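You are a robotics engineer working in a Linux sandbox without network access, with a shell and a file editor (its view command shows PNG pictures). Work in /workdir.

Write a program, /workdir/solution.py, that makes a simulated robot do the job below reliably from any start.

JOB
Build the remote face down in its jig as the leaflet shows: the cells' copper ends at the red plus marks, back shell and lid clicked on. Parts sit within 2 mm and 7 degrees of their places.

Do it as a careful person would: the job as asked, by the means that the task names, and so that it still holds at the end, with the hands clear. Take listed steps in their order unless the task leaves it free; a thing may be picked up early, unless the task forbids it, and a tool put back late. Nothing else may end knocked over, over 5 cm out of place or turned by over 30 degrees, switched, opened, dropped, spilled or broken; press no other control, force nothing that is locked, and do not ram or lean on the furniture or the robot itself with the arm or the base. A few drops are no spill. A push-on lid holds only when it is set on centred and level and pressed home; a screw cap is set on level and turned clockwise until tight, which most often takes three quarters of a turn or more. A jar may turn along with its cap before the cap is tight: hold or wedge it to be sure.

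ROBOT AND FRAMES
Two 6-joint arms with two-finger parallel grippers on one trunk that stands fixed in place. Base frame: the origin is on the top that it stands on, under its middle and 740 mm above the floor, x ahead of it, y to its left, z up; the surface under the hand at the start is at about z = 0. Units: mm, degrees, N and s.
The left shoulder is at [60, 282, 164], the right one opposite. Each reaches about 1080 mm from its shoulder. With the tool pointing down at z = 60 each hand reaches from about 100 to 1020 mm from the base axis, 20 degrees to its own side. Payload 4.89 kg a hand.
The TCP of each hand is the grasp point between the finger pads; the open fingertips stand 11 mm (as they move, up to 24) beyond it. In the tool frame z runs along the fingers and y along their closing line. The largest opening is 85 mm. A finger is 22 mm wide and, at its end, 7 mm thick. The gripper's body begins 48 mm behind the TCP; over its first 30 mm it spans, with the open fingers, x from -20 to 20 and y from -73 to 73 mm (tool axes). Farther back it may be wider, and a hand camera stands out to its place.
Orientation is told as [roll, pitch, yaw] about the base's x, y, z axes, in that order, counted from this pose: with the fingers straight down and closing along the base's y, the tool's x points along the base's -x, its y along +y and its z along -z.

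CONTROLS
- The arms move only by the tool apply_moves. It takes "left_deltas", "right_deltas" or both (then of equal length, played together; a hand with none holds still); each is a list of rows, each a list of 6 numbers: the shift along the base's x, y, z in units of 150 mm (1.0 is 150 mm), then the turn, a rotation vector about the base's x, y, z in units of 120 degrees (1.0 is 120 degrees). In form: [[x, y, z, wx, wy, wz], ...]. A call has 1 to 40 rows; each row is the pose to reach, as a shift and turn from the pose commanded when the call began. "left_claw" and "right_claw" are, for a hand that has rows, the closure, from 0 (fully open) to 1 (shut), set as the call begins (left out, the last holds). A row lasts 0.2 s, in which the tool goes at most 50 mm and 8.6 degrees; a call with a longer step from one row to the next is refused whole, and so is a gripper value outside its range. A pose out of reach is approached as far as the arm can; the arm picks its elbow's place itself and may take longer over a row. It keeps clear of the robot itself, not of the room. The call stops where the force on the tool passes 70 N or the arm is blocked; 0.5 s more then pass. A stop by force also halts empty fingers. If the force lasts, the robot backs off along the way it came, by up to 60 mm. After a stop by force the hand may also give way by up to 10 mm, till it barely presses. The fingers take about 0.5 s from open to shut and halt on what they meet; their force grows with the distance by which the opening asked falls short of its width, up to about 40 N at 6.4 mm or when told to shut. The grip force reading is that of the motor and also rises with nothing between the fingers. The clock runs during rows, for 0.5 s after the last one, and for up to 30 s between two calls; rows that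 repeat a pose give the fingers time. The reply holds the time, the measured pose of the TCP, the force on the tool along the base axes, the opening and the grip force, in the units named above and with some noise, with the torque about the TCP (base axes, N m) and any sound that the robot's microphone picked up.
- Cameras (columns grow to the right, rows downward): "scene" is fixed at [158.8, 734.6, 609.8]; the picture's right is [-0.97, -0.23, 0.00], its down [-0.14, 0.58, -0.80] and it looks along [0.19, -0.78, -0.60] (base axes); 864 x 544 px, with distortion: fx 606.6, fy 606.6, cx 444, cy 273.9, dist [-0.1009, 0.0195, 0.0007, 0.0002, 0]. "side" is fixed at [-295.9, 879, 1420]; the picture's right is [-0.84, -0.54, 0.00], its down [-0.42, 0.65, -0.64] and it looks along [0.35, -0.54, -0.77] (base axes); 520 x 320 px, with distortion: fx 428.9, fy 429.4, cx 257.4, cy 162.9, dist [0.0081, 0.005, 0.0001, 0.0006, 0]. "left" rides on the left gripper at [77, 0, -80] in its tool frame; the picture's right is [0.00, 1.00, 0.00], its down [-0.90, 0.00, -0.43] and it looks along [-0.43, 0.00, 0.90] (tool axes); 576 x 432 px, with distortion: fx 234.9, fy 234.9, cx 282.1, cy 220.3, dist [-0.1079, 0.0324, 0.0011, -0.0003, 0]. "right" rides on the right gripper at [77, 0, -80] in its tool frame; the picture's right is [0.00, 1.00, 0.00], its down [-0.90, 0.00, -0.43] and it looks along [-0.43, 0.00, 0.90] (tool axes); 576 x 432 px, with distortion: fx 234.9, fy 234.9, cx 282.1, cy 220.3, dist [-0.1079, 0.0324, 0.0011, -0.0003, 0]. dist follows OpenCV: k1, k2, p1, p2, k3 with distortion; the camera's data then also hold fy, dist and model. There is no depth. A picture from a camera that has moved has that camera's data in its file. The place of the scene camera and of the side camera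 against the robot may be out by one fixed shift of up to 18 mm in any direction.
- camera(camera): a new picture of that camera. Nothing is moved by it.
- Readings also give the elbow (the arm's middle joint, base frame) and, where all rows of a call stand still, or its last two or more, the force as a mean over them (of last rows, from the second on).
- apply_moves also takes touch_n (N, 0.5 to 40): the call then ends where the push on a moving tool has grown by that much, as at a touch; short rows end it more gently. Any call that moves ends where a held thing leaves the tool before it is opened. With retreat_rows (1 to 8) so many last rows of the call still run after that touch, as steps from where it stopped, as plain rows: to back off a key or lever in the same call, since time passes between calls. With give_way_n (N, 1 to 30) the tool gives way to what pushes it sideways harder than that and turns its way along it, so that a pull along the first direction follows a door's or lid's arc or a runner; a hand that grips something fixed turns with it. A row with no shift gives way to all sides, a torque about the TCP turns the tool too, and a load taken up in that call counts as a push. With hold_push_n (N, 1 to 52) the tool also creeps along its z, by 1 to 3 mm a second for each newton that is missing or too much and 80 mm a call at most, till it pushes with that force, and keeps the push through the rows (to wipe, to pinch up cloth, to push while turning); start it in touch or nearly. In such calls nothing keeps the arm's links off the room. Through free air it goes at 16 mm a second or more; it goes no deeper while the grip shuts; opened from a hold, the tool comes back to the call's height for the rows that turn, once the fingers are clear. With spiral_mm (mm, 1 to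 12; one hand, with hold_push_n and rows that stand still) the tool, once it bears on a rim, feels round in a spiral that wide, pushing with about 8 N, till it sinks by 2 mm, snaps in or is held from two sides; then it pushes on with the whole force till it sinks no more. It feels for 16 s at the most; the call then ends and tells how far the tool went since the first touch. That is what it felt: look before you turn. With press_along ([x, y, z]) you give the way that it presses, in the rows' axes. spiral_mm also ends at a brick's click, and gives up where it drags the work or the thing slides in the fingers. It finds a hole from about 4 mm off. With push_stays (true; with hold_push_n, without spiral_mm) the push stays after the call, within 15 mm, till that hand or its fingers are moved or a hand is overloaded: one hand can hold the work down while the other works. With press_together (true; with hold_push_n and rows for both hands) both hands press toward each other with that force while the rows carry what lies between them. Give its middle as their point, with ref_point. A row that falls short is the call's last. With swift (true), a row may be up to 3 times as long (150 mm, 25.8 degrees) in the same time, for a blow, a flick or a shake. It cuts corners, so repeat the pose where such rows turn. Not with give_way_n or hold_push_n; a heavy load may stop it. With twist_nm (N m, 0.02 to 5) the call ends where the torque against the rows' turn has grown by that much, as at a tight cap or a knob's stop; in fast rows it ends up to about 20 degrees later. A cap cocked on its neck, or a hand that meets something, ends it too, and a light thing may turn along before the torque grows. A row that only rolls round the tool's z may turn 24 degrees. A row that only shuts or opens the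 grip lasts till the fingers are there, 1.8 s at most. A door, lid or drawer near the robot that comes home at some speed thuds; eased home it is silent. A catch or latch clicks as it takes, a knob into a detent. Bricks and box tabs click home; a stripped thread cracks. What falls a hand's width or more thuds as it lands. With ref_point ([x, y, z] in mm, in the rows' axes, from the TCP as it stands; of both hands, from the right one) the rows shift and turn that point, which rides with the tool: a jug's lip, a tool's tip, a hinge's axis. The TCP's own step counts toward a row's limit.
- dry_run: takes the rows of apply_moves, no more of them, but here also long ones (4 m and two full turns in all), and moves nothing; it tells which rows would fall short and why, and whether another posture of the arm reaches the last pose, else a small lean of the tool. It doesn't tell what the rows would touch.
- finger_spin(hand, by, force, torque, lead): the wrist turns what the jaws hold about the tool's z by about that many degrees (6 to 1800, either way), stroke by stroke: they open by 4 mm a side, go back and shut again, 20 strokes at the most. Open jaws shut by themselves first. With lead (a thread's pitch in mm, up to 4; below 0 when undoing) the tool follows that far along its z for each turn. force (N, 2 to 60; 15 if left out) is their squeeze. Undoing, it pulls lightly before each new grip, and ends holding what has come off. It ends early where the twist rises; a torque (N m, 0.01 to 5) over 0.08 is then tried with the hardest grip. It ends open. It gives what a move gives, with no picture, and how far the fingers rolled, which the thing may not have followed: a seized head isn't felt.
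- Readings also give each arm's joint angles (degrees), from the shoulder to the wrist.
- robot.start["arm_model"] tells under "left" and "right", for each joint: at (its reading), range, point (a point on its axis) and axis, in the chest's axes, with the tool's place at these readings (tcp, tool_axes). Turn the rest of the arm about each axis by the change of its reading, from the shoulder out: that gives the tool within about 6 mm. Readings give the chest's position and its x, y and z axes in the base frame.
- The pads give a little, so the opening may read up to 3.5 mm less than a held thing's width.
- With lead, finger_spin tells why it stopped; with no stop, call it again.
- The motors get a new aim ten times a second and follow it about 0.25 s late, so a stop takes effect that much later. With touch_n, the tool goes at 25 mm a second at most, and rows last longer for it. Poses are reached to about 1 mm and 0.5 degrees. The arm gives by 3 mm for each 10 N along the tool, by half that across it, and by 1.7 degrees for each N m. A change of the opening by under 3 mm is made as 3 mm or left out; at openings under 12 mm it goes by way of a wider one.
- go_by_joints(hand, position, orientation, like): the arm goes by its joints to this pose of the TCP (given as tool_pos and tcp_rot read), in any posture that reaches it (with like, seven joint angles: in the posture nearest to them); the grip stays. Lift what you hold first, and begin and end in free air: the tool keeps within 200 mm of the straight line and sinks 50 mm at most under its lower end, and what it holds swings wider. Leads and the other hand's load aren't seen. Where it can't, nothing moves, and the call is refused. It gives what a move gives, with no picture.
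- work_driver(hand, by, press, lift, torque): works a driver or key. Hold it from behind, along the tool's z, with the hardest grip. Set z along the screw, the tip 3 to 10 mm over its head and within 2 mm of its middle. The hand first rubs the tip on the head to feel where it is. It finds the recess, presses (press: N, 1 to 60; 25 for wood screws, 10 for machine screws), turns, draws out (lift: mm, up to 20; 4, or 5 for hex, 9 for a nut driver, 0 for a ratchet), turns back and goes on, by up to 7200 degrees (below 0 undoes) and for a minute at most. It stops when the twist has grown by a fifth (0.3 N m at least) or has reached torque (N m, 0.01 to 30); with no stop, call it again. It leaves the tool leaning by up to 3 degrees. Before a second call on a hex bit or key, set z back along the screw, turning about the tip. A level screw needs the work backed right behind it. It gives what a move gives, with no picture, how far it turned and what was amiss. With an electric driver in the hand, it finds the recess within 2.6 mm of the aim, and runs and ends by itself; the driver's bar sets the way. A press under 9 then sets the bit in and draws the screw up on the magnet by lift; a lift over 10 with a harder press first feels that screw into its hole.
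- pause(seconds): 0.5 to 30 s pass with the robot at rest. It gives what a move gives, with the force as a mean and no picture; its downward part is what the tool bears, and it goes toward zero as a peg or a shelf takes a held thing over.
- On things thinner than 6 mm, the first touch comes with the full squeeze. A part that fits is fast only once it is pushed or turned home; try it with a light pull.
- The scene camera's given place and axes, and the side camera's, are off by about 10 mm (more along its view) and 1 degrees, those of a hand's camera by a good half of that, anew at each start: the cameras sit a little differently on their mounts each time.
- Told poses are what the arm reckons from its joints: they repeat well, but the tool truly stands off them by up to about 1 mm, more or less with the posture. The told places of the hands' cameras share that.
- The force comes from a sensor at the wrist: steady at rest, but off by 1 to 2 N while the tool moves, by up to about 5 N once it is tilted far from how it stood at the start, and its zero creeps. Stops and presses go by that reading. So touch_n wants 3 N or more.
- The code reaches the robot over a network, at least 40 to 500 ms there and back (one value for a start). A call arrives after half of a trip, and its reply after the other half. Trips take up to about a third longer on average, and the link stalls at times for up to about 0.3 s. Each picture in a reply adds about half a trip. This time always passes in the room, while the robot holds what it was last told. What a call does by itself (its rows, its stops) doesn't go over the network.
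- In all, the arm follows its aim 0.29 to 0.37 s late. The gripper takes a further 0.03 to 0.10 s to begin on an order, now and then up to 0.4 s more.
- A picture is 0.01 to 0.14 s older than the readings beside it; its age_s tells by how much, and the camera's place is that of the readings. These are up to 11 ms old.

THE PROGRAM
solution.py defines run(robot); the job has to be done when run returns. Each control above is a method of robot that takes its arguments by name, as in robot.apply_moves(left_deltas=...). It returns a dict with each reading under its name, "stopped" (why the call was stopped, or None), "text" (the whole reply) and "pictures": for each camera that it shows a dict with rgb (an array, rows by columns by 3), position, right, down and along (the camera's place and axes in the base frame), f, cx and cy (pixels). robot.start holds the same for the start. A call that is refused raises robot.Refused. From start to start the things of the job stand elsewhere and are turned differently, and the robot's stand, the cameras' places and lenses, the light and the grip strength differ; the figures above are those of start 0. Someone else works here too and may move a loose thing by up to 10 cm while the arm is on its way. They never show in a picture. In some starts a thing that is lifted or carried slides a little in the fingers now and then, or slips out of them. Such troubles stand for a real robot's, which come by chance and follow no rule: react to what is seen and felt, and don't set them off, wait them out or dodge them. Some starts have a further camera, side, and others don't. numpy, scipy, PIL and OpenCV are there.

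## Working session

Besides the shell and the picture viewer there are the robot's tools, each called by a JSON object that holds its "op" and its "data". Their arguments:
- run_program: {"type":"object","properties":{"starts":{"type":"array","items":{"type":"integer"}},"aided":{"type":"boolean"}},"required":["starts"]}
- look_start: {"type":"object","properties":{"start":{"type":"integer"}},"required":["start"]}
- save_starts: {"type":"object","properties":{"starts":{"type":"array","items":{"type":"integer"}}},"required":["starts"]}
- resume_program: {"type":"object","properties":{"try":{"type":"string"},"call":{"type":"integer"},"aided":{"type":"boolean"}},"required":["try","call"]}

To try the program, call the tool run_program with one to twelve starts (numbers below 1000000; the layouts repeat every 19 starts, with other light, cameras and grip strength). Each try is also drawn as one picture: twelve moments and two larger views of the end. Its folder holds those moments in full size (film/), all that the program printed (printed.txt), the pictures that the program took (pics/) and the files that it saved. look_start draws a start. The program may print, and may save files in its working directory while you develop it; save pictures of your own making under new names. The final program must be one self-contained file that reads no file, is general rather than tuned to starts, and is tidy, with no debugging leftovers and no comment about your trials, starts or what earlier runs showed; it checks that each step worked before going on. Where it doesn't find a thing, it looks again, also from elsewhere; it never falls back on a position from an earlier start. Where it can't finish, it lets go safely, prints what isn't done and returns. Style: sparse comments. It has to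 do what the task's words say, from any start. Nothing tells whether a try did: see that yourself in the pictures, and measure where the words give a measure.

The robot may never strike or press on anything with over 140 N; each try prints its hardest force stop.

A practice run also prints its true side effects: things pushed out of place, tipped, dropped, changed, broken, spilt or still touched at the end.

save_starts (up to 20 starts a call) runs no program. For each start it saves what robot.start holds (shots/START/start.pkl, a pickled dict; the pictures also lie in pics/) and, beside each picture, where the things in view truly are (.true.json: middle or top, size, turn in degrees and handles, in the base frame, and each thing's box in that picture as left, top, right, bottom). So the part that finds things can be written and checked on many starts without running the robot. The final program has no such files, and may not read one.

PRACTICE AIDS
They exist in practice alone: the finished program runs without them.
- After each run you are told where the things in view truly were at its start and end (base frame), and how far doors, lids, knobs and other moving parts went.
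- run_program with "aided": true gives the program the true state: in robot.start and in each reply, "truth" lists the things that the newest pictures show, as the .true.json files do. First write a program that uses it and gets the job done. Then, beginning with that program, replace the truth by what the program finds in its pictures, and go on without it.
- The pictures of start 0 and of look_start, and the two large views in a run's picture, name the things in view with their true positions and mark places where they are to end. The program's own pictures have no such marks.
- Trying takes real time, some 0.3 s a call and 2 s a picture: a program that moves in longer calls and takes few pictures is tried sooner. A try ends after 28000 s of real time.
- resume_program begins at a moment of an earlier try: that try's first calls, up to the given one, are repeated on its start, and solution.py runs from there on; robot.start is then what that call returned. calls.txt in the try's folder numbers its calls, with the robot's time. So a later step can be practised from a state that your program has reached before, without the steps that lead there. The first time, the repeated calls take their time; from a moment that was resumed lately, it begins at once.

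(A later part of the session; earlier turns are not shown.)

```bash
cd /workdir && cat src/p1*.py src/p2*.py
```

```text
"""Builds the remote in its jig with two arms, guided by the hand cameras and by touch.

Lengths are in mm and angles in degrees. Poses are 4x4 matrices.
"""
import functools
import itertools

import cv2
import numpy as np
from scipy import ndimage
from scipy.spatial.transform import Rotation


# ---------------------------------------------------------------- geometry

def pose(x=0.0, y=0.0, z=0.0, yaw=0.0, pitch=0.0, roll=0.0):
    T = np.eye(4)
    T[:3, :3] = Rotation.from_euler('xyz', [roll, pitch, yaw], degrees=True).as_matrix()
    T[:3, 3] = x, y, z
    return T


def twist(v):
    """Poses from shifts and rotation vectors, (..., 6)."""
    v = np.asarray(v, float)
    T = np.zeros(v.shape[:-1] + (4, 4))
    T[..., :3, :3] = Rotation.from_rotvec(v[..., 3:], degrees=True).as_matrix()
    T[..., :3, 3] = v[..., :3]
    T[..., 3, 3] = 1
    return T


def untwist(T):
    return np.r_[T[:3, 3], Rotation.from_matrix(T[:3, :3]).as_rotvec(degrees=True)]


def inv(T):
    return np.linalg.inv(T)


def apply(T, points):
    return np.asarray(points, float) @ T[:3, :3].T + T[:3, 3]


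def carry(poses, points):
    """The points at each of many poses."""
    return points @ poses[:, :3, :3].transpose(0, 2, 1) + poses[:, None, :3, 3]


def shifted(T, x=0.0, y=0.0, z=0.0):
    return pose(x, y, z) @ T


def wrap(angle):
    return (angle + 180.0) % 360.0 - 180.0


def norm(v):
    return np.linalg.norm(v, axis=-1)


def first(items):
    return items[0]


def yaw_of(T):
    return np.degrees(np.arctan2(T[1, 0] - T[0, 1], T[0, 0] + T[1, 1]))


def tilt_of(T):
    return np.degrees(np.arccos(np.clip(T[2, 2], -1, 1)))


def turn_between(A, B):
    return norm(untwist(inv(A) @ B)[3:])


def levelled(T):
    return pose(*T[:3, 3], yaw_of(T))


DOWN = pose(pitch=180)
CAMERA_LEAN = 25.5
NOMINAL_MOUNT = pose(77, 0, -80, pitch=-CAMERA_LEAN) @ pose(yaw=90)
PAD_HALF, PAD_THICK = 11.0, 6.6
FULL_OPENING = 85.2


def tip_reach(opening):
    """How far the fingertips stand beyond the TCP."""
    return np.interp(opening, [0, 12.5, 17.2, 25.2, 38.5, 51.2, 60, 68.5, 77, 85.2],
                     [24.0, 24.5, 24.55, 24.25, 23.15, 21.15, 19.25, 17.05, 14.3, 11.1])


def mirrored(boxes, xs=(1,), ys=(1, -1)):
    return [sorted((b[0] * i, b[1] * i)) + sorted((b[2] * j, b[3] * j)) + list(b[4:])
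            for b in boxes for i in xs for j in ys]


def gripper_boxes(opening):
    """The gripper in its tool frame, as boxes (x0, x1, y0, y1, z0, z1)."""
    y, tip = opening / 2, tip_reach(opening)
    return np.array(mirrored([[-PAD_HALF, PAD_HALF, y, y + PAD_THICK, tip - 38, tip],
                              [-8, 8, y, y + 13.5, tip - 38, tip - 4.5],
                              [-19.5, 19.5, y + 1, y + 17, tip - 50, tip - 33],
                              [-15, 15, y + 1, y + 35, tip - 58, tip - 36],
                              [-20, 20, min(y, 12), 74, -70, tip - 52],
                              [-38, 38, 0, 45, -150, -52]]))


def blocked(points, eye, boxes, shrink=0.2):
    """Which points the boxes hide from the eye."""
    if not len(boxes):
        return np.zeros(len(points), bool)
    ray = (eye - points)[:, None] + 1e-9
    a = (boxes[:, 0::2] + shrink - points[:, None]) / ray
    b = (boxes[:, 1::2] - shrink - points[:, None]) / ray
    near, far = np.minimum(a, b).max(2), np.maximum(a, b).min(2)
    return ((far > np.maximum(near, 0)) & (near < 1)).any(1)


def distance_to(points, boxes):
    """Signed distance from each point to the nearest box."""
    d = np.maximum(boxes[:, 0::2] - points[:, None], points[:, None] - boxes[:, 1::2])
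    return (norm(np.maximum(d, 0)) + np.minimum(d.max(2), 0)).min(1)


class Stuck(Exception):
    """A step could not be done this time."""


# ---------------------------------------------------------------- models of the parts
# A part's x axis points to the remote's infrared end, its z axis up as it lies in the jig.

def line(a, b, gap=0.0, radius=0.0):
    """Edge samples: point, direction, facing normal, and the radius of a round outline."""
    a, b = np.array(a, float), np.array(b, float)
    length = norm(b - a)
    n = int(np.clip((length - 2 * gap) / 1.3, 1, 36))
    t = gap + (np.arange(n) + 0.5) / n * (length - 2 * gap)
    return [np.r_[a + s * (b - a) / length, (b - a) / length, 0, 0, 0, radius] for s in t]


def rectangle(x, y, z, half_x, half_y, gap=0.6):
    corners = [(x + i * half_x, y + j * half_y, z) for i, j in ((1, 1), (-1, 1), (-1, -1), (1, -1))]
    return [e for k in range(4) for e in line(corners[k - 1], corners[k], gap)]


def uprights(xs, half_y, z0, z1):
    return [e for x in xs for y in (-half_y, half_y) for e in line((x, y, z0), (x, y, z1), 0.8)]


def compass(n):
    angles = np.arange(n) * 2 * np.pi / n
    return np.c_[np.cos(angles), np.sin(angles)]


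def circle(x, y, z, radius, n=8):
    return [np.r_[x + radius * c, y + radius * s, z, -s, c, 0, 0, 0, 0, 0] for c, s in compass(n)]


def hoop(x, radius):
    return [np.r_[x, radius * c, radius * s, 0, -s, c, 0, c, s, 0] for c, s in compass(24)]


def both_sides(edges, xs=(1,)):
    return [e * np.r_[[i, j, 1] * 3, 1] for e in edges for i in xs for j in (1, -1)]


def plus_mark(x, y, z):
    arm = both_sides(line((1.2, 0.6, 0), (2.9, 0.6, 0)) + line((0.6, 1.2, 0), (0.6, 2.9, 0)), (1, -1))
    return [e + np.r_[x, y, z, np.zeros(7)] for e in arm * 3]


def patch(x0, x1, y0, y1, z, nx=3, ny=3):
    return [(x, y, z) for x in np.linspace(x0, x1, nx) for y in np.linspace(y0, y1, ny)]


def ring(half_x, half_y, z):
    return patch(-half_x, half_x, -half_y, half_y, z, 6, 2) + patch(-half_x, half_x, -half_y, half_y, z, 2, 6)


def outline(colour, half_x, half_y, height, margin):
    """Probes that expect the colour just inside a box's outline and not just outside it."""
    return [(colour, 1, ring(half_x - margin, half_y - margin, height)),
            (colour, -1, ring(half_x + margin, half_y + margin, height), ring(half_x + margin, half_y + margin, 0))]


def flat_outline(colour, half_y, height):
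    """The same for a thin part that lies on its face."""
    inside, outside = ([(0, y, x + height / 2) for x, y, _ in ring(height / 2 + m, half_y + m, 0)] for m in (-2, 3.5))
    return [(colour, 1, inside), (colour, -1, outside), ('ground', -0.5, inside), ('ground', 0.5, outside)]


class Model:
    """Edges for exact fits, boxes for hiding and collisions, colour probes for searches.

    A probe is (colour, weight, points[, points]); of paired points the poorer match counts.
    The rests are poses, on the table or raised, from which searches start. Thin parts may also lie flat.
    The doubt is taken off the score of a part that other things easily resemble.
    """

    def __init__(self, name, edges, boxes, probes=(), rests=(pose(),), symmetric=False, flat_probes=(), doubt=0.0):
        self.name, self.rests, self.doubt = name, rests, doubt
        self.edges = np.array(edges, float).reshape(-1, 10)
        self.boxes = np.array(boxes, float).reshape(-1, 6)
        self.probes, self.flat_probes = ([(p[0], p[1], np.array(p[2:], float)) for p in group] for group in (probes, flat_probes))
        self.low, self.high = self.boxes[:, 0::2].min(0), self.boxes[:, 1::2].max(0)
        self.middle = (self.low + self.high) / 2
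        self.bounds = np.c_[self.low - 3, self.high + 3].reshape(1, 6)
        self.corners = np.array(list(itertools.product(*zip(self.low, self.high))))
        self.symmetries = [pose(), pose(yaw=180)][:1 + symmetric]

    def lies_flat(self, T):
        return bool(self.flat_probes) and abs(T[2, 0]) > 0.7

    def probes_for(self, T):
        return self.flat_probes if self.lies_flat(T) else self.probes

    def half_turned(self, T, axis):
        return T @ pose(*self.middle, **{axis: 180}) @ pose(*-self.middle)


KEYS = [((i - 1.5) * 12.5, (j - 1) * 12.5) for i in range(4) for j in range(3)]

JIG = Model(
    'front shell',
    both_sides(line((61, 32.75, 13), (84, 32.75, 13), 0.6) + line((84, 13.7, 13), (84, 32.75, 13), 0.6)
               + line((61, 25.6, 13), (61, 32.75, 13), 0.6) + line((77, 13.7, 13), (84, 13.7, 13), 0.6)
               + line((84, 13.7, 4.6), (84, 32.75, 4.6), 0.6) + line((61, 25.6, 4.6), (61, 32.75, 4.6), 0.6)
               + uprights((61, 84), 32.75, 4.6, 13), (1, -1))
    + rectangle(0, 0, 4.6, 104.5, 34.2, 2)
    + [e for x, y in KEYS for e in rectangle(x - 31.2, y, 11, 3.5, 5, 2)]
    + rectangle(9, 0, 11, 4.8, 11.3, 2) + rectangle(45, 0, 11, 15.4, 14.4, 2),
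    [[-104.5, 104.5, -34.2, 34.2, 0, 4.6], [-76.4, 76.4, -25.2, 25.2, 9, 11]]
    + mirrored([[61, 84, 25.3, 32.75, 4.6, 13], [76.8, 84, 13.7, 32.75, 4.6, 13]], (1, -1))
    + mirrored([[-76.4, 76.4, 23.2, 25.2, 9, 16], [74.5, 76.4, 8.3, 25.2, 9, 16], [-76.4, -74.5, -1, 25.2, 9, 16],
                [24.7, 65.3, 17.3, 19.3, 9, 14], [24.7, 26.7, -1, 19.3, 9, 14], [63.3, 65.3, -1, 19.3, 9, 14],
                [69.3, 71.3, 5, 13.4, 9, 16], [18, 23, 10.5, 15.5, 9, 16.1], [-65.5, -60.5, 9.5, 14.5, 9, 16.1]]),
    [('navy', 2, [(i * x, j * y, 13) for i in (1, -1) for j in (1, -1)
                  for x, y in ((64, 29), (70, 29), (76, 29), (81, 29), (80.5, 22), (80.5, 16.5))]),
     ('navy', -1, [(i * x, j * y, 13) for i in (1, -1) for j in (1, -1) for x, y in ((54, 29), (92, 22), (70, 19), (81, 5))]),
     ('neutral', 1, patch(-100, 100, -8, 8, 8, 9, 2))])

DISPLAY = Model(
    'display', rectangle(0, 0, 4.3, 18, 17) + rectangle(0, 0, 0, 18, 17) + rectangle(-15.25, 0, 4.8, 1.75, 14),
    [[-18, 18, -17, 17, 0, 4.3]],
    [('pink', 1, patch(-15.2, -15.2, -12.5, 12.5, 4.6, 1, 8)), ('neutral', 1, patch(-10, 15.5, -14.5, 14.5, 4.3, 4, 4)),
     ('neutral', -0.5, ring(20.5, 19.5, 4.3), ring(20.5, 19.5, 0))], [pose(z=17), pose()])

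MAT = Model(
    'key mat',
    rectangle(0, 0, 3.3, 25, 19, 3) + rectangle(0, 0, 0, 25, 19, 3) + [e for x, y in KEYS for e in circle(x, y, 3.5, 1.75)],
    [[-25, 25, -19, 19, 0, 3.3], [-22, 22, -17, 17, -3, 0]],
    outline('neutral', 25, 19, 3.3, 2.5)
    + [('spot', 1, [(x, y, 3.4) for x, y in KEYS]), ('spot', -1, patch(-12.5, 12.5, -6.25, 6.25, 3.3, 3, 2))],
    [pose(z=20), pose(z=3)], symmetric=True)

BUTTON = Model(
    'power button', rectangle(0, 0, 4, 6.5, 14, 2) + rectangle(0, 0, 0, 6.5, 14, 2) + circle(0, 0, 4.2, 1.75, 12),
    [[-6.4, 6.4, -13.8, 13.8, 0, 4], [-4.5, 4.5, -11, 11, -4, 0]],
    outline('orange', 6.4, 13.8, 4, 2) + [('spot', 0.3, [(0, 0, 4.1)])], [pose(z=21), pose(z=4)], symmetric=True)

WINDOW_PROFILE = [(-2.3, 0), (-2.3, 11), (0.1, 11), (0.1, 8), (1.9, 8), (2.3, 3), (2.3, 0)]
WINDOW = Model(
    'red window',
    both_sides([e for z in (0, 11.5) for a, b in zip(WINDOW_PROFILE, WINDOW_PROFILE[1:]) for e in line((*a, z), (*b, z), 0.2)])
    + uprights((-2.3, 0.1), 11, 0, 11.5) + uprights((1.9,), 8, 0, 11.5),
    [[-2.3, 0.1, -11, 11, 0, 11.5], [-1, 1.9, -8, 8, 0, 11.5], [-1, 2.3, -3, 3, 0, 11.5]],
    [('red', 1, patch(-1.2, 1.2, -7, 7, 11.5, 2, 4) + patch(-1.1, -1.1, -10, 10, 11.5, 1, 2) + patch(0, 0, -7, 7, 5, 1, 4)),
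     ('red', -0.7, ring(4.8, 13.5, 11.5), ring(4.8, 13.5, 0)),
     ('ground', -0.5, patch(-1.2, 1.2, -7, 7, 11.5, 2, 4)), ('ground', 0.4, patch(-5, 5, -14, 14, 11.5, 2, 2))],
    [pose(), pose(z=8), pose(z=2.3, pitch=90), pose(z=2.3, pitch=-90)], flat_probes=flat_outline('red', 11, 11.5))

BOARD = Model(
    'circuit board',
    rectangle(0, 0, 1.6, 67, 20, 2) + rectangle(0, 0, 0, 67, 20, 2) + both_sides(rectangle(-15, 9.5, 1.8, 3.25, 3.25) * 2)
    + circle(21.5, -13, 1.6, 1.8) + circle(-62, 12, 1.6, 1.8) + circle(3, 0, 9.6, 6, 24) + rectangle(38.5, 0, 3, 5.8, 5.8),
    [[-67, 67, -20, 20, 0, 1.6], [-2, 8, -5, 5, 1, 9.6], [32.7, 44.3, -5.8, 5.8, 1, 3]],
    outline('green', 67, 20, 1.6, 3)
    + [('green', -0.5, patch(-15, -15, -9.5, 9.5, 1.8, 1, 2) + patch(36, 41, -3, 3, 3, 2, 2) + [(3, 0, 9.6)]),
       ('green', 0.5, patch(15, 15, -12, 12, 1.6, 1, 2) + patch(-41, -36, -3, 3, 1.6, 2, 2))], [pose(z=17), pose(z=2)])

BACK = Model(
    'back shell',
    both_sides(line((-15.8, 25.2, 17.5), (76.4, 25.2, 17.5), 1) + line((-76.4, 25.2, 8.3), (-16, 25.2, 8.3), 1)
               + line((-76.4, 25.2, 0), (76.4, 25.2, 0), 1) + line((76.4, 0, 17.5), (76.4, 25.2, 17.5), 0.6)
               + line((-15.8, 0, 17.5), (-15.8, 25.2, 17.5), 0.6) + line((-76.4, 0, 8.3), (-76.4, 25.2, 8.3), 0.6)
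               + line((-76.4, 0, 0), (-76.4, 25.2, 0), 0.6) + line((76.4, 8.3, 0), (76.4, 25.2, 0), 0.6))
    + uprights((76.4,), 25.2, 0, 17.5) + uprights((-76.4,), 25.2, 0, 8.3)
    + plus_mark(-36, 9.5, 5.1) + plus_mark(-52, -9.5, 5.1),
    [[-15.8, 76.4, -25.2, 25.2, 0, 17.5], [-76.4, 0, -25.2, 25.2, 0, 5], [-76.4, -74.4, -25.2, 25.2, 0, 8.3],
     [-21.5, -15, -23, 23, 0, 14.7], [-72, -64.3, -17, 17, 0, 10.7], [-70, 70, -23, 23, -4, 0]]
    + mirrored([[-76.4, 0, 23.2, 25.2, 0, 8.3]]
               + [[x - 2.2, x + 2.2, y - 1, y + 1, 0, 10] for x in (-58, -30) for y in (2.9, 16.1)]),
    [('neutral', 1, patch(-12, 73, -22, 22, 17.5, 7, 3) + patch(-73, -26, -21, 21, 7, 4, 2)),
     ('neutral', -1, ring(80.4, 29.2, 17.5), ring(80.4, 29.2, 0)),
     ('spot', 0.4, [(-36, 9.5, 5), (-52, -9.5, 5)]), ('spot', -0.4, patch(0, 66, -15, 15, 17.5, 6, 2))],
    [pose(z=12), pose(z=4)])

PLATE_TOP = patch(0, 0, -13, 13, 10.5, 1, 10)
PAST_PLATE = patch(0, 0, -19, 19, 10.5, 1, 2) + patch(0, 0, -23, 23, 10.5, 1, 2)
PLATE = Model(
    'contact plate', rectangle(0, 0, 10.5, 1.0, 14.7) + rectangle(0, 0, 0, 1.5, 15),
    [[-1.5, 1.5, -15, 15, 0, 10.5]],
    [('sheen', 0.7, PLATE_TOP), ('spot', 0.4, PLATE_TOP), ('brown', -0.8, PLATE_TOP), ('red', -1, PLATE_TOP), ('navy', -1, PLATE_TOP),
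     ('ground', 0.6, patch(-6, -6, -12, 12, 10.5, 1, 5) + PAST_PLATE, patch(6, 6, -12, 12, 10.5, 1, 5) + PAST_PLATE),
     ('sheen', -0.5, PAST_PLATE), ('spot', -0.4, PAST_PLATE), ('spot', -0.6, ring(7, 20, 10.5), ring(7, 20, 0))],
    [pose(), pose(z=8), pose(z=1.5, pitch=90)], symmetric=True, flat_probes=flat_outline('neutral', 15, 10.5), doubt=0.15)

CELL = Model(
    'cell', line((-22, 0, 0), (21, 0, 0), 1, 5.1) + line((-22, 0, 0), (21, 0, 0), 1, -5.1)
    + [e for x in (-21.5, 12.0, 21.0) for e in hoop(x, 5.1)],
    [[-22.1, 22.1, -3.6, 3.6, -3.6, 3.6], [-22.1, 22.1, -5.1, 5.1, -0.1, 0.1], [-22.1, 22.1, -0.1, 0.1, -5.1, 5.1]],
    [('copper', 1, patch(15, 19, -2.5, 2.5, 1, 3, 3)), ('neutral', 0.6, patch(-18, 8, -3, 3, 1, 7, 2)),
     ('dark', 0.6, patch(-18, 8, -3.5, 3.5, 0, 7, 2)), ('dark', -0.6, patch(-18, 8, -9, 9, 0, 7, 2)),
     ('copper', -0.4, patch(15, 19, -9, 9, 0, 2, 2) + [(27, 0, 0)])], [pose(z=19), pose(z=5.1)])

LID = Model(
    'battery lid',
    rectangle(0, 0, 9.2, 30, 25.1, 1) + both_sides(line((-30, 25.1, 0), (30, 25.1, 0), 1) + line((-30, 0, 0), (-30, 25.1, 0), 1))
    + uprights((-30, 30), 25.1, 0, 9.2) + [e for x in (17.4, 20, 22.6) for e in line((x, -9, 9.2), (x, 9, 9.2), 1)],
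    [[-30, 30, -25.1, 25.1, 0, 9.2], [-25, 25, -23, 23, -3.8, 0]],
    outline('blue', 30, 25.1, 9.2, 2.5), [pose(z=3.8)])

SHEET = [(x, -96 + 0.51 * z, z) for x in np.linspace(-203, 203, 11) for z in (8, 20)]
BEFORE_SHEET = patch(-203, 203, -104, -104, 0, 11, 1) + patch(-218, 218, -100, -92, 0, 2, 3)
LEAFLET = Model(
    'leaflet', [], [[-210, 210, -97 + 0.51 * z, 97, z, z + 15] for z in range(0, 265, 15)],
    [('paper', 1, SHEET), ('table', -1, SHEET), ('table', 1, BEFORE_SHEET), ('paper', -1, BEFORE_SHEET)])


def finger_model(opening):
    y, tip = opening / 2, tip_reach(opening)
    edges = line((-PAD_HALF, y, tip - 34), (-PAD_HALF, y, tip - 4)) + line((-7, y, tip), (7, y, tip)) * 2
    return Model('fingers', both_sides(edges), gripper_boxes(opening)[:2])
```

```bash
cd /workdir && cat src/p3*.py
```

```text
# ---------------------------------------------------------------- vision

# Colours are logarithms of red / green, blue / green and green. The ranges are counted from the table's colour.
TABLE_HUE = np.array([-0.23, -0.14])
COLOURS = {
    'table': ((-0.13, -0.07, -1.2), (0.07, 0.12, 0.6)),
    'neutral': ((0.13, 0.09, -3.0), (0.3, 0.25, 2.0)),
    'paper': ((0.21, 0.04, 0.15), (0.3, 0.12, 1.0)),
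    'dark': ((0.05, -0.05, -9.0), (0.4, 0.35, -0.8)),
    'navy': ((-0.5, 0.38, -1.5), (0.1, 1.2, 0.2)),
    'blue': ((-0.12, 0.26, -0.7), (0.1, 0.5, 1.0)),
    'wood': ((0.42, -0.38, -1.3), (0.58, -0.13, 0.6)),
    'brown': ((0.42, -1.5, -3.0), (1.2, -0.17, 0.6)),
    'green': ((-3.0, -1.5, -1.5), (-0.03, -0.09, 1.0)),
    'orange': ((0.68, -3.0, -1.0), (1.5, -0.38, 1.0)),
    'copper': ((0.64, -1.5, -1.5), (1.1, -0.22, 0.5)),
    'pink': ((0.48, 0.27, -1.2), (1.3, 0.8, 0.6)),
    'red': ((0.42, 0.06, -3.0), (3.0, 0.6, 0.6)),
}
COLOUR_FADE = (0.08, 0.08, 0.35)
GRID = 4


def read(image, pixels):
    return cv2.remap(image, *pixels, cv2.INTER_LINEAR)


class View:
    """A picture of a hand camera with the hand's pose."""

    def __init__(self, picture, hand):
        self.hand, self.tool, self.opening = hand, hand.tool, hand.opening
        self.picture = picture
        self.lens = [float(v) for v in (picture['f'], picture['fy'], picture['cx'], picture['cy'], *picture['dist'])]
        self.rgb = picture['rgb'].astype(np.float32)
        self.gripper = gripper_boxes(self.opening)
        self.grid = np.mgrid[GRID // 2:self.rgb.shape[0]:GRID, GRID // 2:self.rgb.shape[1]:GRID][::-1].transpose(1, 2, 0)

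    @property
    def camera(self):
        return self.tool @ self.hand.mount

    def through_lens(self, x, y, depth):
        depth = np.maximum(depth, 1e-3)
        x, y = np.clip(x / depth, -2, 2), np.clip(y / depth, -2, 2)
        fx, fy, cx, cy, k1, k2, p1, p2, k3 = self.lens
        r = x * x + y * y
        s = 1 + r * (k1 + r * (k2 + r * k3)) + 2 * p1 * y + 2 * p2 * x
        return fx * (x * s + p2 * r) + cx, fy * (y * s + p1 * r) + cy

    def project(self, points, camera=None):
        C = self.camera if camera is None else camera
        return np.stack(self.through_lens(*((points - C[:3, 3]) @ C[:3, :3]).T), -1)

    def pixels(self, poses, points):
        """The columns and rows at which the points are seen, for each of many poses."""
        to_camera = (inv(self.camera) @ poses)[:, :3].transpose(1, 0, 2).astype(np.float32)
        return self.through_lens(*to_camera @ np.c_[points, np.ones(len(points))].T.astype(np.float32))

    def on_plane(self, pixels, z):
        fx, fy, cx, cy, *distortion = self.lens
        K = np.array([[fx, 0, cx], [0, fy, cy], [0, 0, 1]])
        flat = cv2.undistortPoints(np.array(pixels, float).reshape(-1, 1, 2), K, np.array(distortion))[:, 0]
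        rays = np.c_[flat, np.ones(len(flat))] @ self.camera[:3, :3].T
        eye = self.camera[:3, 3]
        return eye + rays * ((eye[2] - z) / np.maximum(-rays[:, 2], 0.05))[:, None]

    def hidden(self, points, T, boxes):
        to_local = inv(T)
        return blocked(apply(to_local, points), apply(to_local, self.camera[:3, 3]), boxes)

    def colours(self):
        red, green, blue = np.log(cv2.GaussianBlur(self.rgb, (0, 0), 0.7) + 3).transpose(2, 0, 1)
        colours = np.dstack([red - green, blue - green, green])
        table = colours[(abs(colours[..., :2] - TABLE_HUE) < 0.1).all(2)]
        return colours - (np.median(table, 0) if len(table) > 5000 else np.r_[TABLE_HUE, np.median(green)]).astype(np.float32)

    def mask(self, chosen):
        return cv2.resize(chosen.reshape(self.grid.shape[:2]).astype(np.float32), self.rgb.shape[1::-1])

    def past_fingers(self):
        hidden = self.hidden(self.on_plane(self.grid, 10), self.tool, self.gripper[:-2] + [-1, 1] * 3)
        return self.mask(~hidden & (self.grid[..., 1].ravel() < 0.9 * len(self.rgb)))

    def free(self):
        """Where the picture shows the bench, and neither the fingers nor the leaflet or a wall."""
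        room, ground = self.hand.room, self.on_plane(self.grid, 10)
        return self.past_fingers * self.mask(room.holds(ground) & ~self.hidden(ground, room.leaflet, room.leaflet_boxes + [-8, 8, -5, 0, 0, 0]))

    @functools.lru_cache(maxsize=48)
    def likeness(self, colour, blur=0.0):
        """From 0 to 1, how well each pixel has the colour.

        A 'spot' is anything small that stands out; 'sheen' is a streak that is bluer than both its sides.
        """
        if blur:
            like = cv2.GaussianBlur(self.likeness(colour), (0, 0), blur)
        elif colour == 'ground':
            like = np.maximum(self.likeness('table'), self.likeness('wood'))
        elif colour == 'sheen':
            disc = cv2.getStructuringElement(cv2.MORPH_ELLIPSE, (15, 15))
            rise = cv2.morphologyEx(cv2.GaussianBlur(self.colours[..., 1], (0, 0), 1.0), cv2.MORPH_TOPHAT, disc)
            like = np.clip((rise - np.median(rise) - 0.012) / 0.06, 0, 1)
        elif colour == 'spot':
            fine = self.colours * np.float32([2.5, 2.5, 1])
            around = (cv2.medianBlur(np.clip(fine * 32 + 128.5, 0, 255).astype(np.uint8), 17) - np.float32(128)) / 32
            like = np.clip((norm(fine - around) - 0.12) / 0.25, 0, 1)
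        else:
            like = 1
            for channel, low, high, fade in zip(cv2.split(self.colours), *COLOURS[colour], COLOUR_FADE):
                like = like * np.clip(1 - np.maximum(low - channel, channel - high) / fade, 0, 1)
        return like.astype(np.float32)

    def sample(self, image, T, points):
        return read(image, self.pixels(T[None], np.array(points, float)))[0]

    def shows(self, model, T):
        return self.sample(self.free, T, model.corners).min() > 0.5

    def match(self, model, poses, blur=0.7, masked=True):
        """How well the colours fit the model at each of the poses, 1 at best."""
        total, probes = 0, model.probes_for(poses[0])
        for colour, weight, points in probes:
            pixels = [self.pixels(poses, p) for p in points]
            like = functools.reduce(np.minimum, [read(self.likeness(colour, blur), p) for p in pixels])
            seen = read(self.free if masked else self.past_fingers, pixels[0])
            total = total + weight * (like * seen).sum(1) / np.maximum(seen.sum(1), 0.7 * seen.shape[1])
        return total / sum(max(0, probe[1]) for probe in probes)

    def visible_edges(self, model, T, screens=()):
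        """The model's edge samples that are in sight: point, pixel and direction in the picture."""
        point, along, facing, radius = np.split(model.edges, [3, 6, 9], axis=1)
        ray = apply(inv(T), self.camera[:3, 3]) - point
        side = np.cross(along, ray)
        point = point + radius * side / norm(side)[:, None]
        world = apply(T, point)
        pixel = self.project(world)
        tangent = self.project(apply(T, point + 0.1 * along)) - pixel
        seen = (pixel > 10).all(1) & (pixel < np.array(self.rgb.shape[1::-1]) - 10).all(1) & (norm(tangent) > 0.03)
        seen &= (facing * ray).sum(1) >= 0.25 * norm(facing) * norm(ray)
        seen &= ~self.hidden(world, T, model.boxes)
        if model.name != 'fingers':
            seen &= ~self.hidden(world, self.tool, self.gripper + [-0.7, 0.7, 0, 0, 0, 0.5])
        for other, at in screens:
            seen &= ~self.hidden(world, at, other.boxes + [-0.5, 0.5] * 3)
        return point[seen], pixel[seen], tangent[seen] / norm(tangent[seen])[:, None]

    def gradients(self):
        smooth = cv2.GaussianBlur(self.rgb, (0, 0), 0.9)
        scale = 8 * (cv2.blur(smooth.mean(2), (7, 7)) + 0.3 * self.rgb.mean())[..., None]
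        x, y = (cv2.Sobel(smooth, cv2.CV_32F, *order) / scale for order in ((1, 0), (0, 1)))
        return np.dstack([(y * y).sum(2), -2 * (x * y).sum(2), (x * x).sum(2)])

    def edge_match(self, edges, poses):
        """For each pose, the share of the given edge samples that fall on an edge running their way."""
        point, (tx, ty) = edges[0], edges[2].T
        if len(point) < 5:
            return np.zeros(len(poses))
        yy, xy, xx = cv2.split(read(self.gradients, self.pixels(poses, point)))
        slope = np.sqrt(np.maximum((tx * tx - ty * ty) * (yy - xx) + 2 * tx * ty * xy, 0))
        return (slope / (slope + 0.1)).mean(1)

    def find_edges(self, model, T, reach, screens=()):
        """For the model's visible edge samples: point, nearest edge pixel, edge normal and weight."""
        point, pixel, tangent = self.visible_edges(model, T, screens)
        if not len(point):
            return point, pixel, tangent, np.zeros(0)
        normal = tangent[:, ::-1] * [1, -1]
        offsets = np.arange(-reach - 1, reach + 1.01, 0.25)
        profile = 0
        for k in (-1, 0, 1):
            at = (pixel[:, None] + normal[:, None] * offsets[:, None] + k * tangent[:, None]).astype(np.float32)
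            profile = profile + cv2.remap(self.rgb, at[..., 0], at[..., 1], cv2.INTER_CUBIC) / 3
        slope = 4 * norm(ndimage.gaussian_filter1d(profile, 2.0, axis=1, order=1, mode='nearest'))
        slope /= profile.mean((1, 2))[:, None] + 0.3 * self.rgb.mean()
        inner = offsets[1:-1]
        peak = (slope[:, 1:-1] >= slope[:, :-2]) & (slope[:, 1:-1] > slope[:, 2:]) & (abs(inner) <= reach)
        merit = peak * slope[:, 1:-1] * np.exp(-0.5 * (inner / (0.6 * reach)) ** 2)
        best = merit.argmax(1) + 1
        a, b, c = (slope[np.arange(len(best)), best + k] for k in (-1, 0, 1))
        shift = offsets[best] + 0.125 * np.clip((a - c) / np.minimum(a - 2 * b + c, -1e-9), -1, 1)
        return point, pixel + normal * shift[:, None], normal, (merit.max(1) > 0) * np.clip((b - 0.03) / 0.15, 0, 1)

    def edge_errors(self, found, T, camera=None):
        point, pixel, normal, _ = found
        return ((self.project(apply(T, point), camera) - pixel) * normal).sum(1)


def solve(errors, weights, x, spread, scale, rounds=3):
    """Robust Gauss-Newton steps with a prior around zero; returns the solution and its covariance."""
    prior = 0.5 / np.asarray(spread, float) ** 2
    for _ in range(rounds):
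        e = errors(x)
        J = np.array([(errors(x + 1e-3 * d) - e) * 1e3 for d in np.eye(len(x))]).T
        w = weights / (1 + (e / scale) ** 2)
        H = J.T @ (J * w[:, None]) + np.diag(prior)
        x = x - np.linalg.solve(H, J.T @ (w * e) + prior * x)
    return x, inv(H)


def varied(model, T, axes):
    """A function that shifts T along the axes and turns it about the model's middle."""
    frame = axes.copy()
    frame[:3, 3] = apply(T, model.middle)
    local = inv(frame) @ T
    return lambda x: frame @ twist(x) @ local


def fit_edges(model, guess, views, spread, screens=(), axes=pose(), reaches=(3, 2, 1.5, 1.5)):
    """Refines a pose; also returns the share of the visible edges that lie where the model has them."""
    at, x = varied(model, guess, axes), np.zeros(6)
    for reach in reaches:
        found = [view.find_edges(model, at(x), reach, screens) for view in views]
        weights = np.concatenate([f[3] for f in found])
        if weights.sum() < 5:
            return guess, 0.0

        def errors(x):
            T = at(x)
            return np.concatenate([view.edge_errors(f, T) for view, f in zip(views, found)])
        x, _ = solve(errors, weights, x, spread, max(0.35, reach / 4), 2)
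    return at(x), float(np.mean(weights * np.exp(-0.5 * (errors(x) / 0.5) ** 2)))


def climb(model, guess, score, spread, axes=pose(), rounds=5):
    """Random search for a better pose."""
    at, x, random = varied(model, guess, axes), np.zeros(6), np.random.default_rng(0)
    for k in range(rounds):
        tries = x + random.normal(size=(300, 6)) * spread * 0.6 ** k
        tries[0] = x
        x = tries[score(at(tries)).argmax()]
    return at(x)


def refine(model, guess, views, spread, screens=()):
    """Brings a rough pose onto the part by colours and edges; returns a score, 2 at best, and the pose."""
    edges = [view.visible_edges(model, guess, screens) for view in views]
    T = climb(model, guess, lambda poses: sum(view.match(model, poses) + view.edge_match(e, poses)
                                              for view, e in zip(views, edges)), np.array(spread) * (np.array(spread) > 0.6))
    T, quality = fit_edges(model, T, views, spread, screens)
    return quality + np.mean([view.match(model, T[None])[0] for view in views]), T


def thinned(points, spacing):
    return points[np.sort(np.unique(np.round(points[:, :2] / spacing) @ [1, 1e5], return_index=True)[1])]


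def search(model, view, where=None, count=3):
    """Rough poses at which the colours anywhere in the picture suit the model best."""
    turns = twist(np.outer(np.arange(0, 360 / len(model.symmetries), 7.5), np.eye(6)[5]))
    starts, scores = [], []
    for rest in model.rests:
        colour, _, points = model.probes_for(rest)[0]
        anchor = points[0][norm(points[0] - model.middle).argmin()]
        like = view.likeness(colour, 0.7) * view.free
        pixels = np.argwhere(like > 0.45)
        if not len(pixels):
            continue
        pixels = pixels[np.argsort(-view.likeness(colour, 1.5)[tuple(pixels.T)])]
        seeds, spacing = thinned(view.on_plane(pixels[:, ::-1], apply(rest, anchor)[2]), 2.0), 2.0
        seeds = seeds[where(seeds)] if where else seeds
        while len(seeds) * len(turns) > 30000:
            spacing *= 1.2
            seeds = thinned(seeds, spacing)
        if len(seeds):
            poses = np.repeat((turns @ rest)[None], len(seeds), 0)
            poses[..., :3, 3] += seeds[:, None] - carry(turns @ rest, anchor[None])[:, 0]
            starts.append(poses.reshape(-1, 4, 4))
            scores.append(view.match(model, starts[-1], 1.5))
    if not starts:
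        return []
    starts, scores, found = np.concatenate(starts), np.concatenate(scores), []
    while len(found) < count and scores.max() > 0.2:
        best = scores.argmax()
        found.append(climb(model, starts[best], lambda poses: view.match(model, poses), np.array([4, 4, 0, 0, 0, 4]), rounds=4))
        pixels = view.project(carry(starts, model.middle[None])[:, 0])
        scores[norm(pixels - pixels[best]) < 0.6 * norm(view.project(apply(found[-1], model.corners)) - pixels[best]).max()] = 0
    return found


def recognise(model, views, doubts, guesses=()):
    """The likeliest pose of a part in any of the views, as (score, pose, view).

    Each doubt is (model, pose, penalty): something else is there, or the part was looked for there in vain.
    """
    fits = []
    for view in views:
        def penalty(points):
            return sum(cost * view.hidden(points, T, other.bounds) for other, T, cost in doubts) + np.zeros(len(points))
        for T in [*guesses, *search(model, view, lambda p: penalty(p) == 0), *search(model, view, lambda p: penalty(p) > 0, 1)]:
            score, T = refine(model, T, [view], [2, 2, 3, 2, 2, 3])
            score -= penalty(apply(T, model.middle)[None])[0] + model.doubt * (1 + 1.5 * model.lies_flat(T))
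            fits.append((score, T, view))
    return max(fits, key=first, default=(0, None, None))


def at_rest(model, T, rest, eye):
    """The pose that looks like T from the eye, but lies as the rest does."""
    middle, level = apply(T, model.middle), apply(rest, model.middle)
    U = pose(yaw=np.degrees(np.arctan2(-T[0, 1], T[1, 1]))) @ rest
    return shifted(U, *(eye + (middle - eye) * (eye[2] - level[2]) / (eye[2] - middle[2]) - apply(U, model.middle)))


def settle_on(model, guess, views, screens=()):
    """The best of the ways in which the part may lie at about this place, as (score, pose)."""
    eye, flat = views[0].camera[:3, 3], model.lies_flat(guess)
    guesses = [guess] if flat or len(model.symmetries) > 1 else [guess, model.half_turned(guess, 'yaw')]
    fits = [refine(model, at_rest(model, T, rest, eye), views, [2, 2, 0.4, 0.4, 0.4, 3], screens)
            for T in guesses for rest in model.rests if model.lies_flat(rest) == flat]
    for T in guesses + [max(fits, key=first)[1]]:
        score, T = refine(model, T, views, [3, 3, 3, 4, 4, 4], screens)
        fits.append((score - (0.06 if len(views) > 1 and not flat else 0.15), T))
    score, T = max(fits, key=first)
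    if flat and T[:3, 2] @ guess[:3, 2] < 0:
        T = model.half_turned(T, 'roll')
    return score, T


def track(model, held, view):
    """How a held part sits in the fingers now, given how it sat before."""
    guess, firm = view.tool @ held, [1, 0.5, 0.5, 0.7, 2, 1.5]
    edges = view.visible_edges(model, guess)

    def unlikely(poses):
        return 0.006 * norm(carry(poses, model.corners) - apply(guess, model.corners)).mean(1) ** 1.5
    slid = climb(model, guess, lambda poses: view.edge_match(edges, poses) + 0.3 * view.match(model, poses) - unlikely(poses),
                 np.array([4, 0, 3, 0, 7, 0]), view.tool)
    T, quality = fit_edges(model, guess, [view], firm, axes=view.tool)
    slid, better = fit_edges(model, slid, [view], [1, 0.5, 1, 0.7, 2, 1.5], axes=view.tool)
    return (inv(view.tool) @ slid, better) if better - unlikely(slid[None])[0] > quality + 0.1 else (inv(view.tool) @ T, quality)


def cramped(model, T, view):
    """Whether something stands close to the foot of a part that lies flat."""
    points = [(0, y, -z) for y in np.linspace(-20, 20, 9) for z in (5, 9, 13, 17)]
    ground, seen = view.sample(view.likeness('table' if T[2, 3] < 7 else 'wood'), T, points), view.sample(view.free, T, points)
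    return ((1 - ground) * seen).mean() > 0.1


def table_points(view):
    bare = cv2.erode(view.likeness('table', 2), np.ones((3, 3)))
    points = view.on_plane(view.grid[bare[view.grid[..., 1], view.grid[..., 0]] > 0.6], 0)
    return points[points[:, 0] > 100]


def find_leaflet(views):
    def score(poses):
        return sum(view.match(LEAFLET, poses, 1.5, masked=False) for view in views)
    poses = twist([(x, y, 0, 0, 0, yaw) for x in range(480, 720, 8) for y in range(-300, 301, 40) for yaw in range(-130, -49, 4)])
    T = poses[score(poses).argmax()]
    for _ in range(3):
        T = climb(LEAFLET, T, score, np.array([80, 4, 0, 0, 0, 1.5]), T)
    return T


def find_jig(view):
    fits = [refine(JIG, U, [view], [5, 5, 5, 2, 2, 2]) for T in search(JIG, view) for U in (T, JIG.half_turned(T, 'yaw'))]
    return max(fits, key=first, default=(0, None))


def fit_mount(hand, views, jig_poses):
    """Finds how the camera truly sits on the hand, from views of the jig and of the fingers."""
    jig = pose(*np.mean([T[:2, 3] for T in jig_poses], 0), 0, yaw_of(jig_poses[0]))
    spread = [20, 20, 0.4, 0.1, 0.1, 5, 10, 10, 10, 2, 2, 2]
    x = np.zeros(12)
    jig_edges = [view.find_edges(JIG, T, 1.5) for view, T in zip(views, jig_poses)]
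    finger_edges = []
    for scale, reach in ((30, 0), (3, 0), (0.7, 3), (0.5, 2), (0.35, 1.5), (0.35, 1.5)):
        if reach:
            jig_edges = [view.find_edges(JIG, jig @ twist(x[:6]), reach) for view in views]
            finger_edges = [view.find_edges(finger_model(view.opening), view.tool, reach) for view in views]

        def errors(x):
            T, mount = jig @ twist(x[:6]), NOMINAL_MOUNT @ twist(x[6:])
            return np.concatenate([v.edge_errors(f, T, v.tool @ mount) for v, f in zip(views, jig_edges)]
                                  + [v.edge_errors(f, v.tool, v.tool @ mount) for v, f in zip(views, finger_edges)])
        weights = np.concatenate([f[3] for f in jig_edges + finger_edges])
        x, _ = solve(errors, weights, x, spread, scale)
        hand.mount = NOMINAL_MOUNT @ twist(x[6:])
    return jig @ twist(x[:6]), float(np.mean(weights * np.exp(-0.5 * (errors(x) / 0.5) ** 2)))
```

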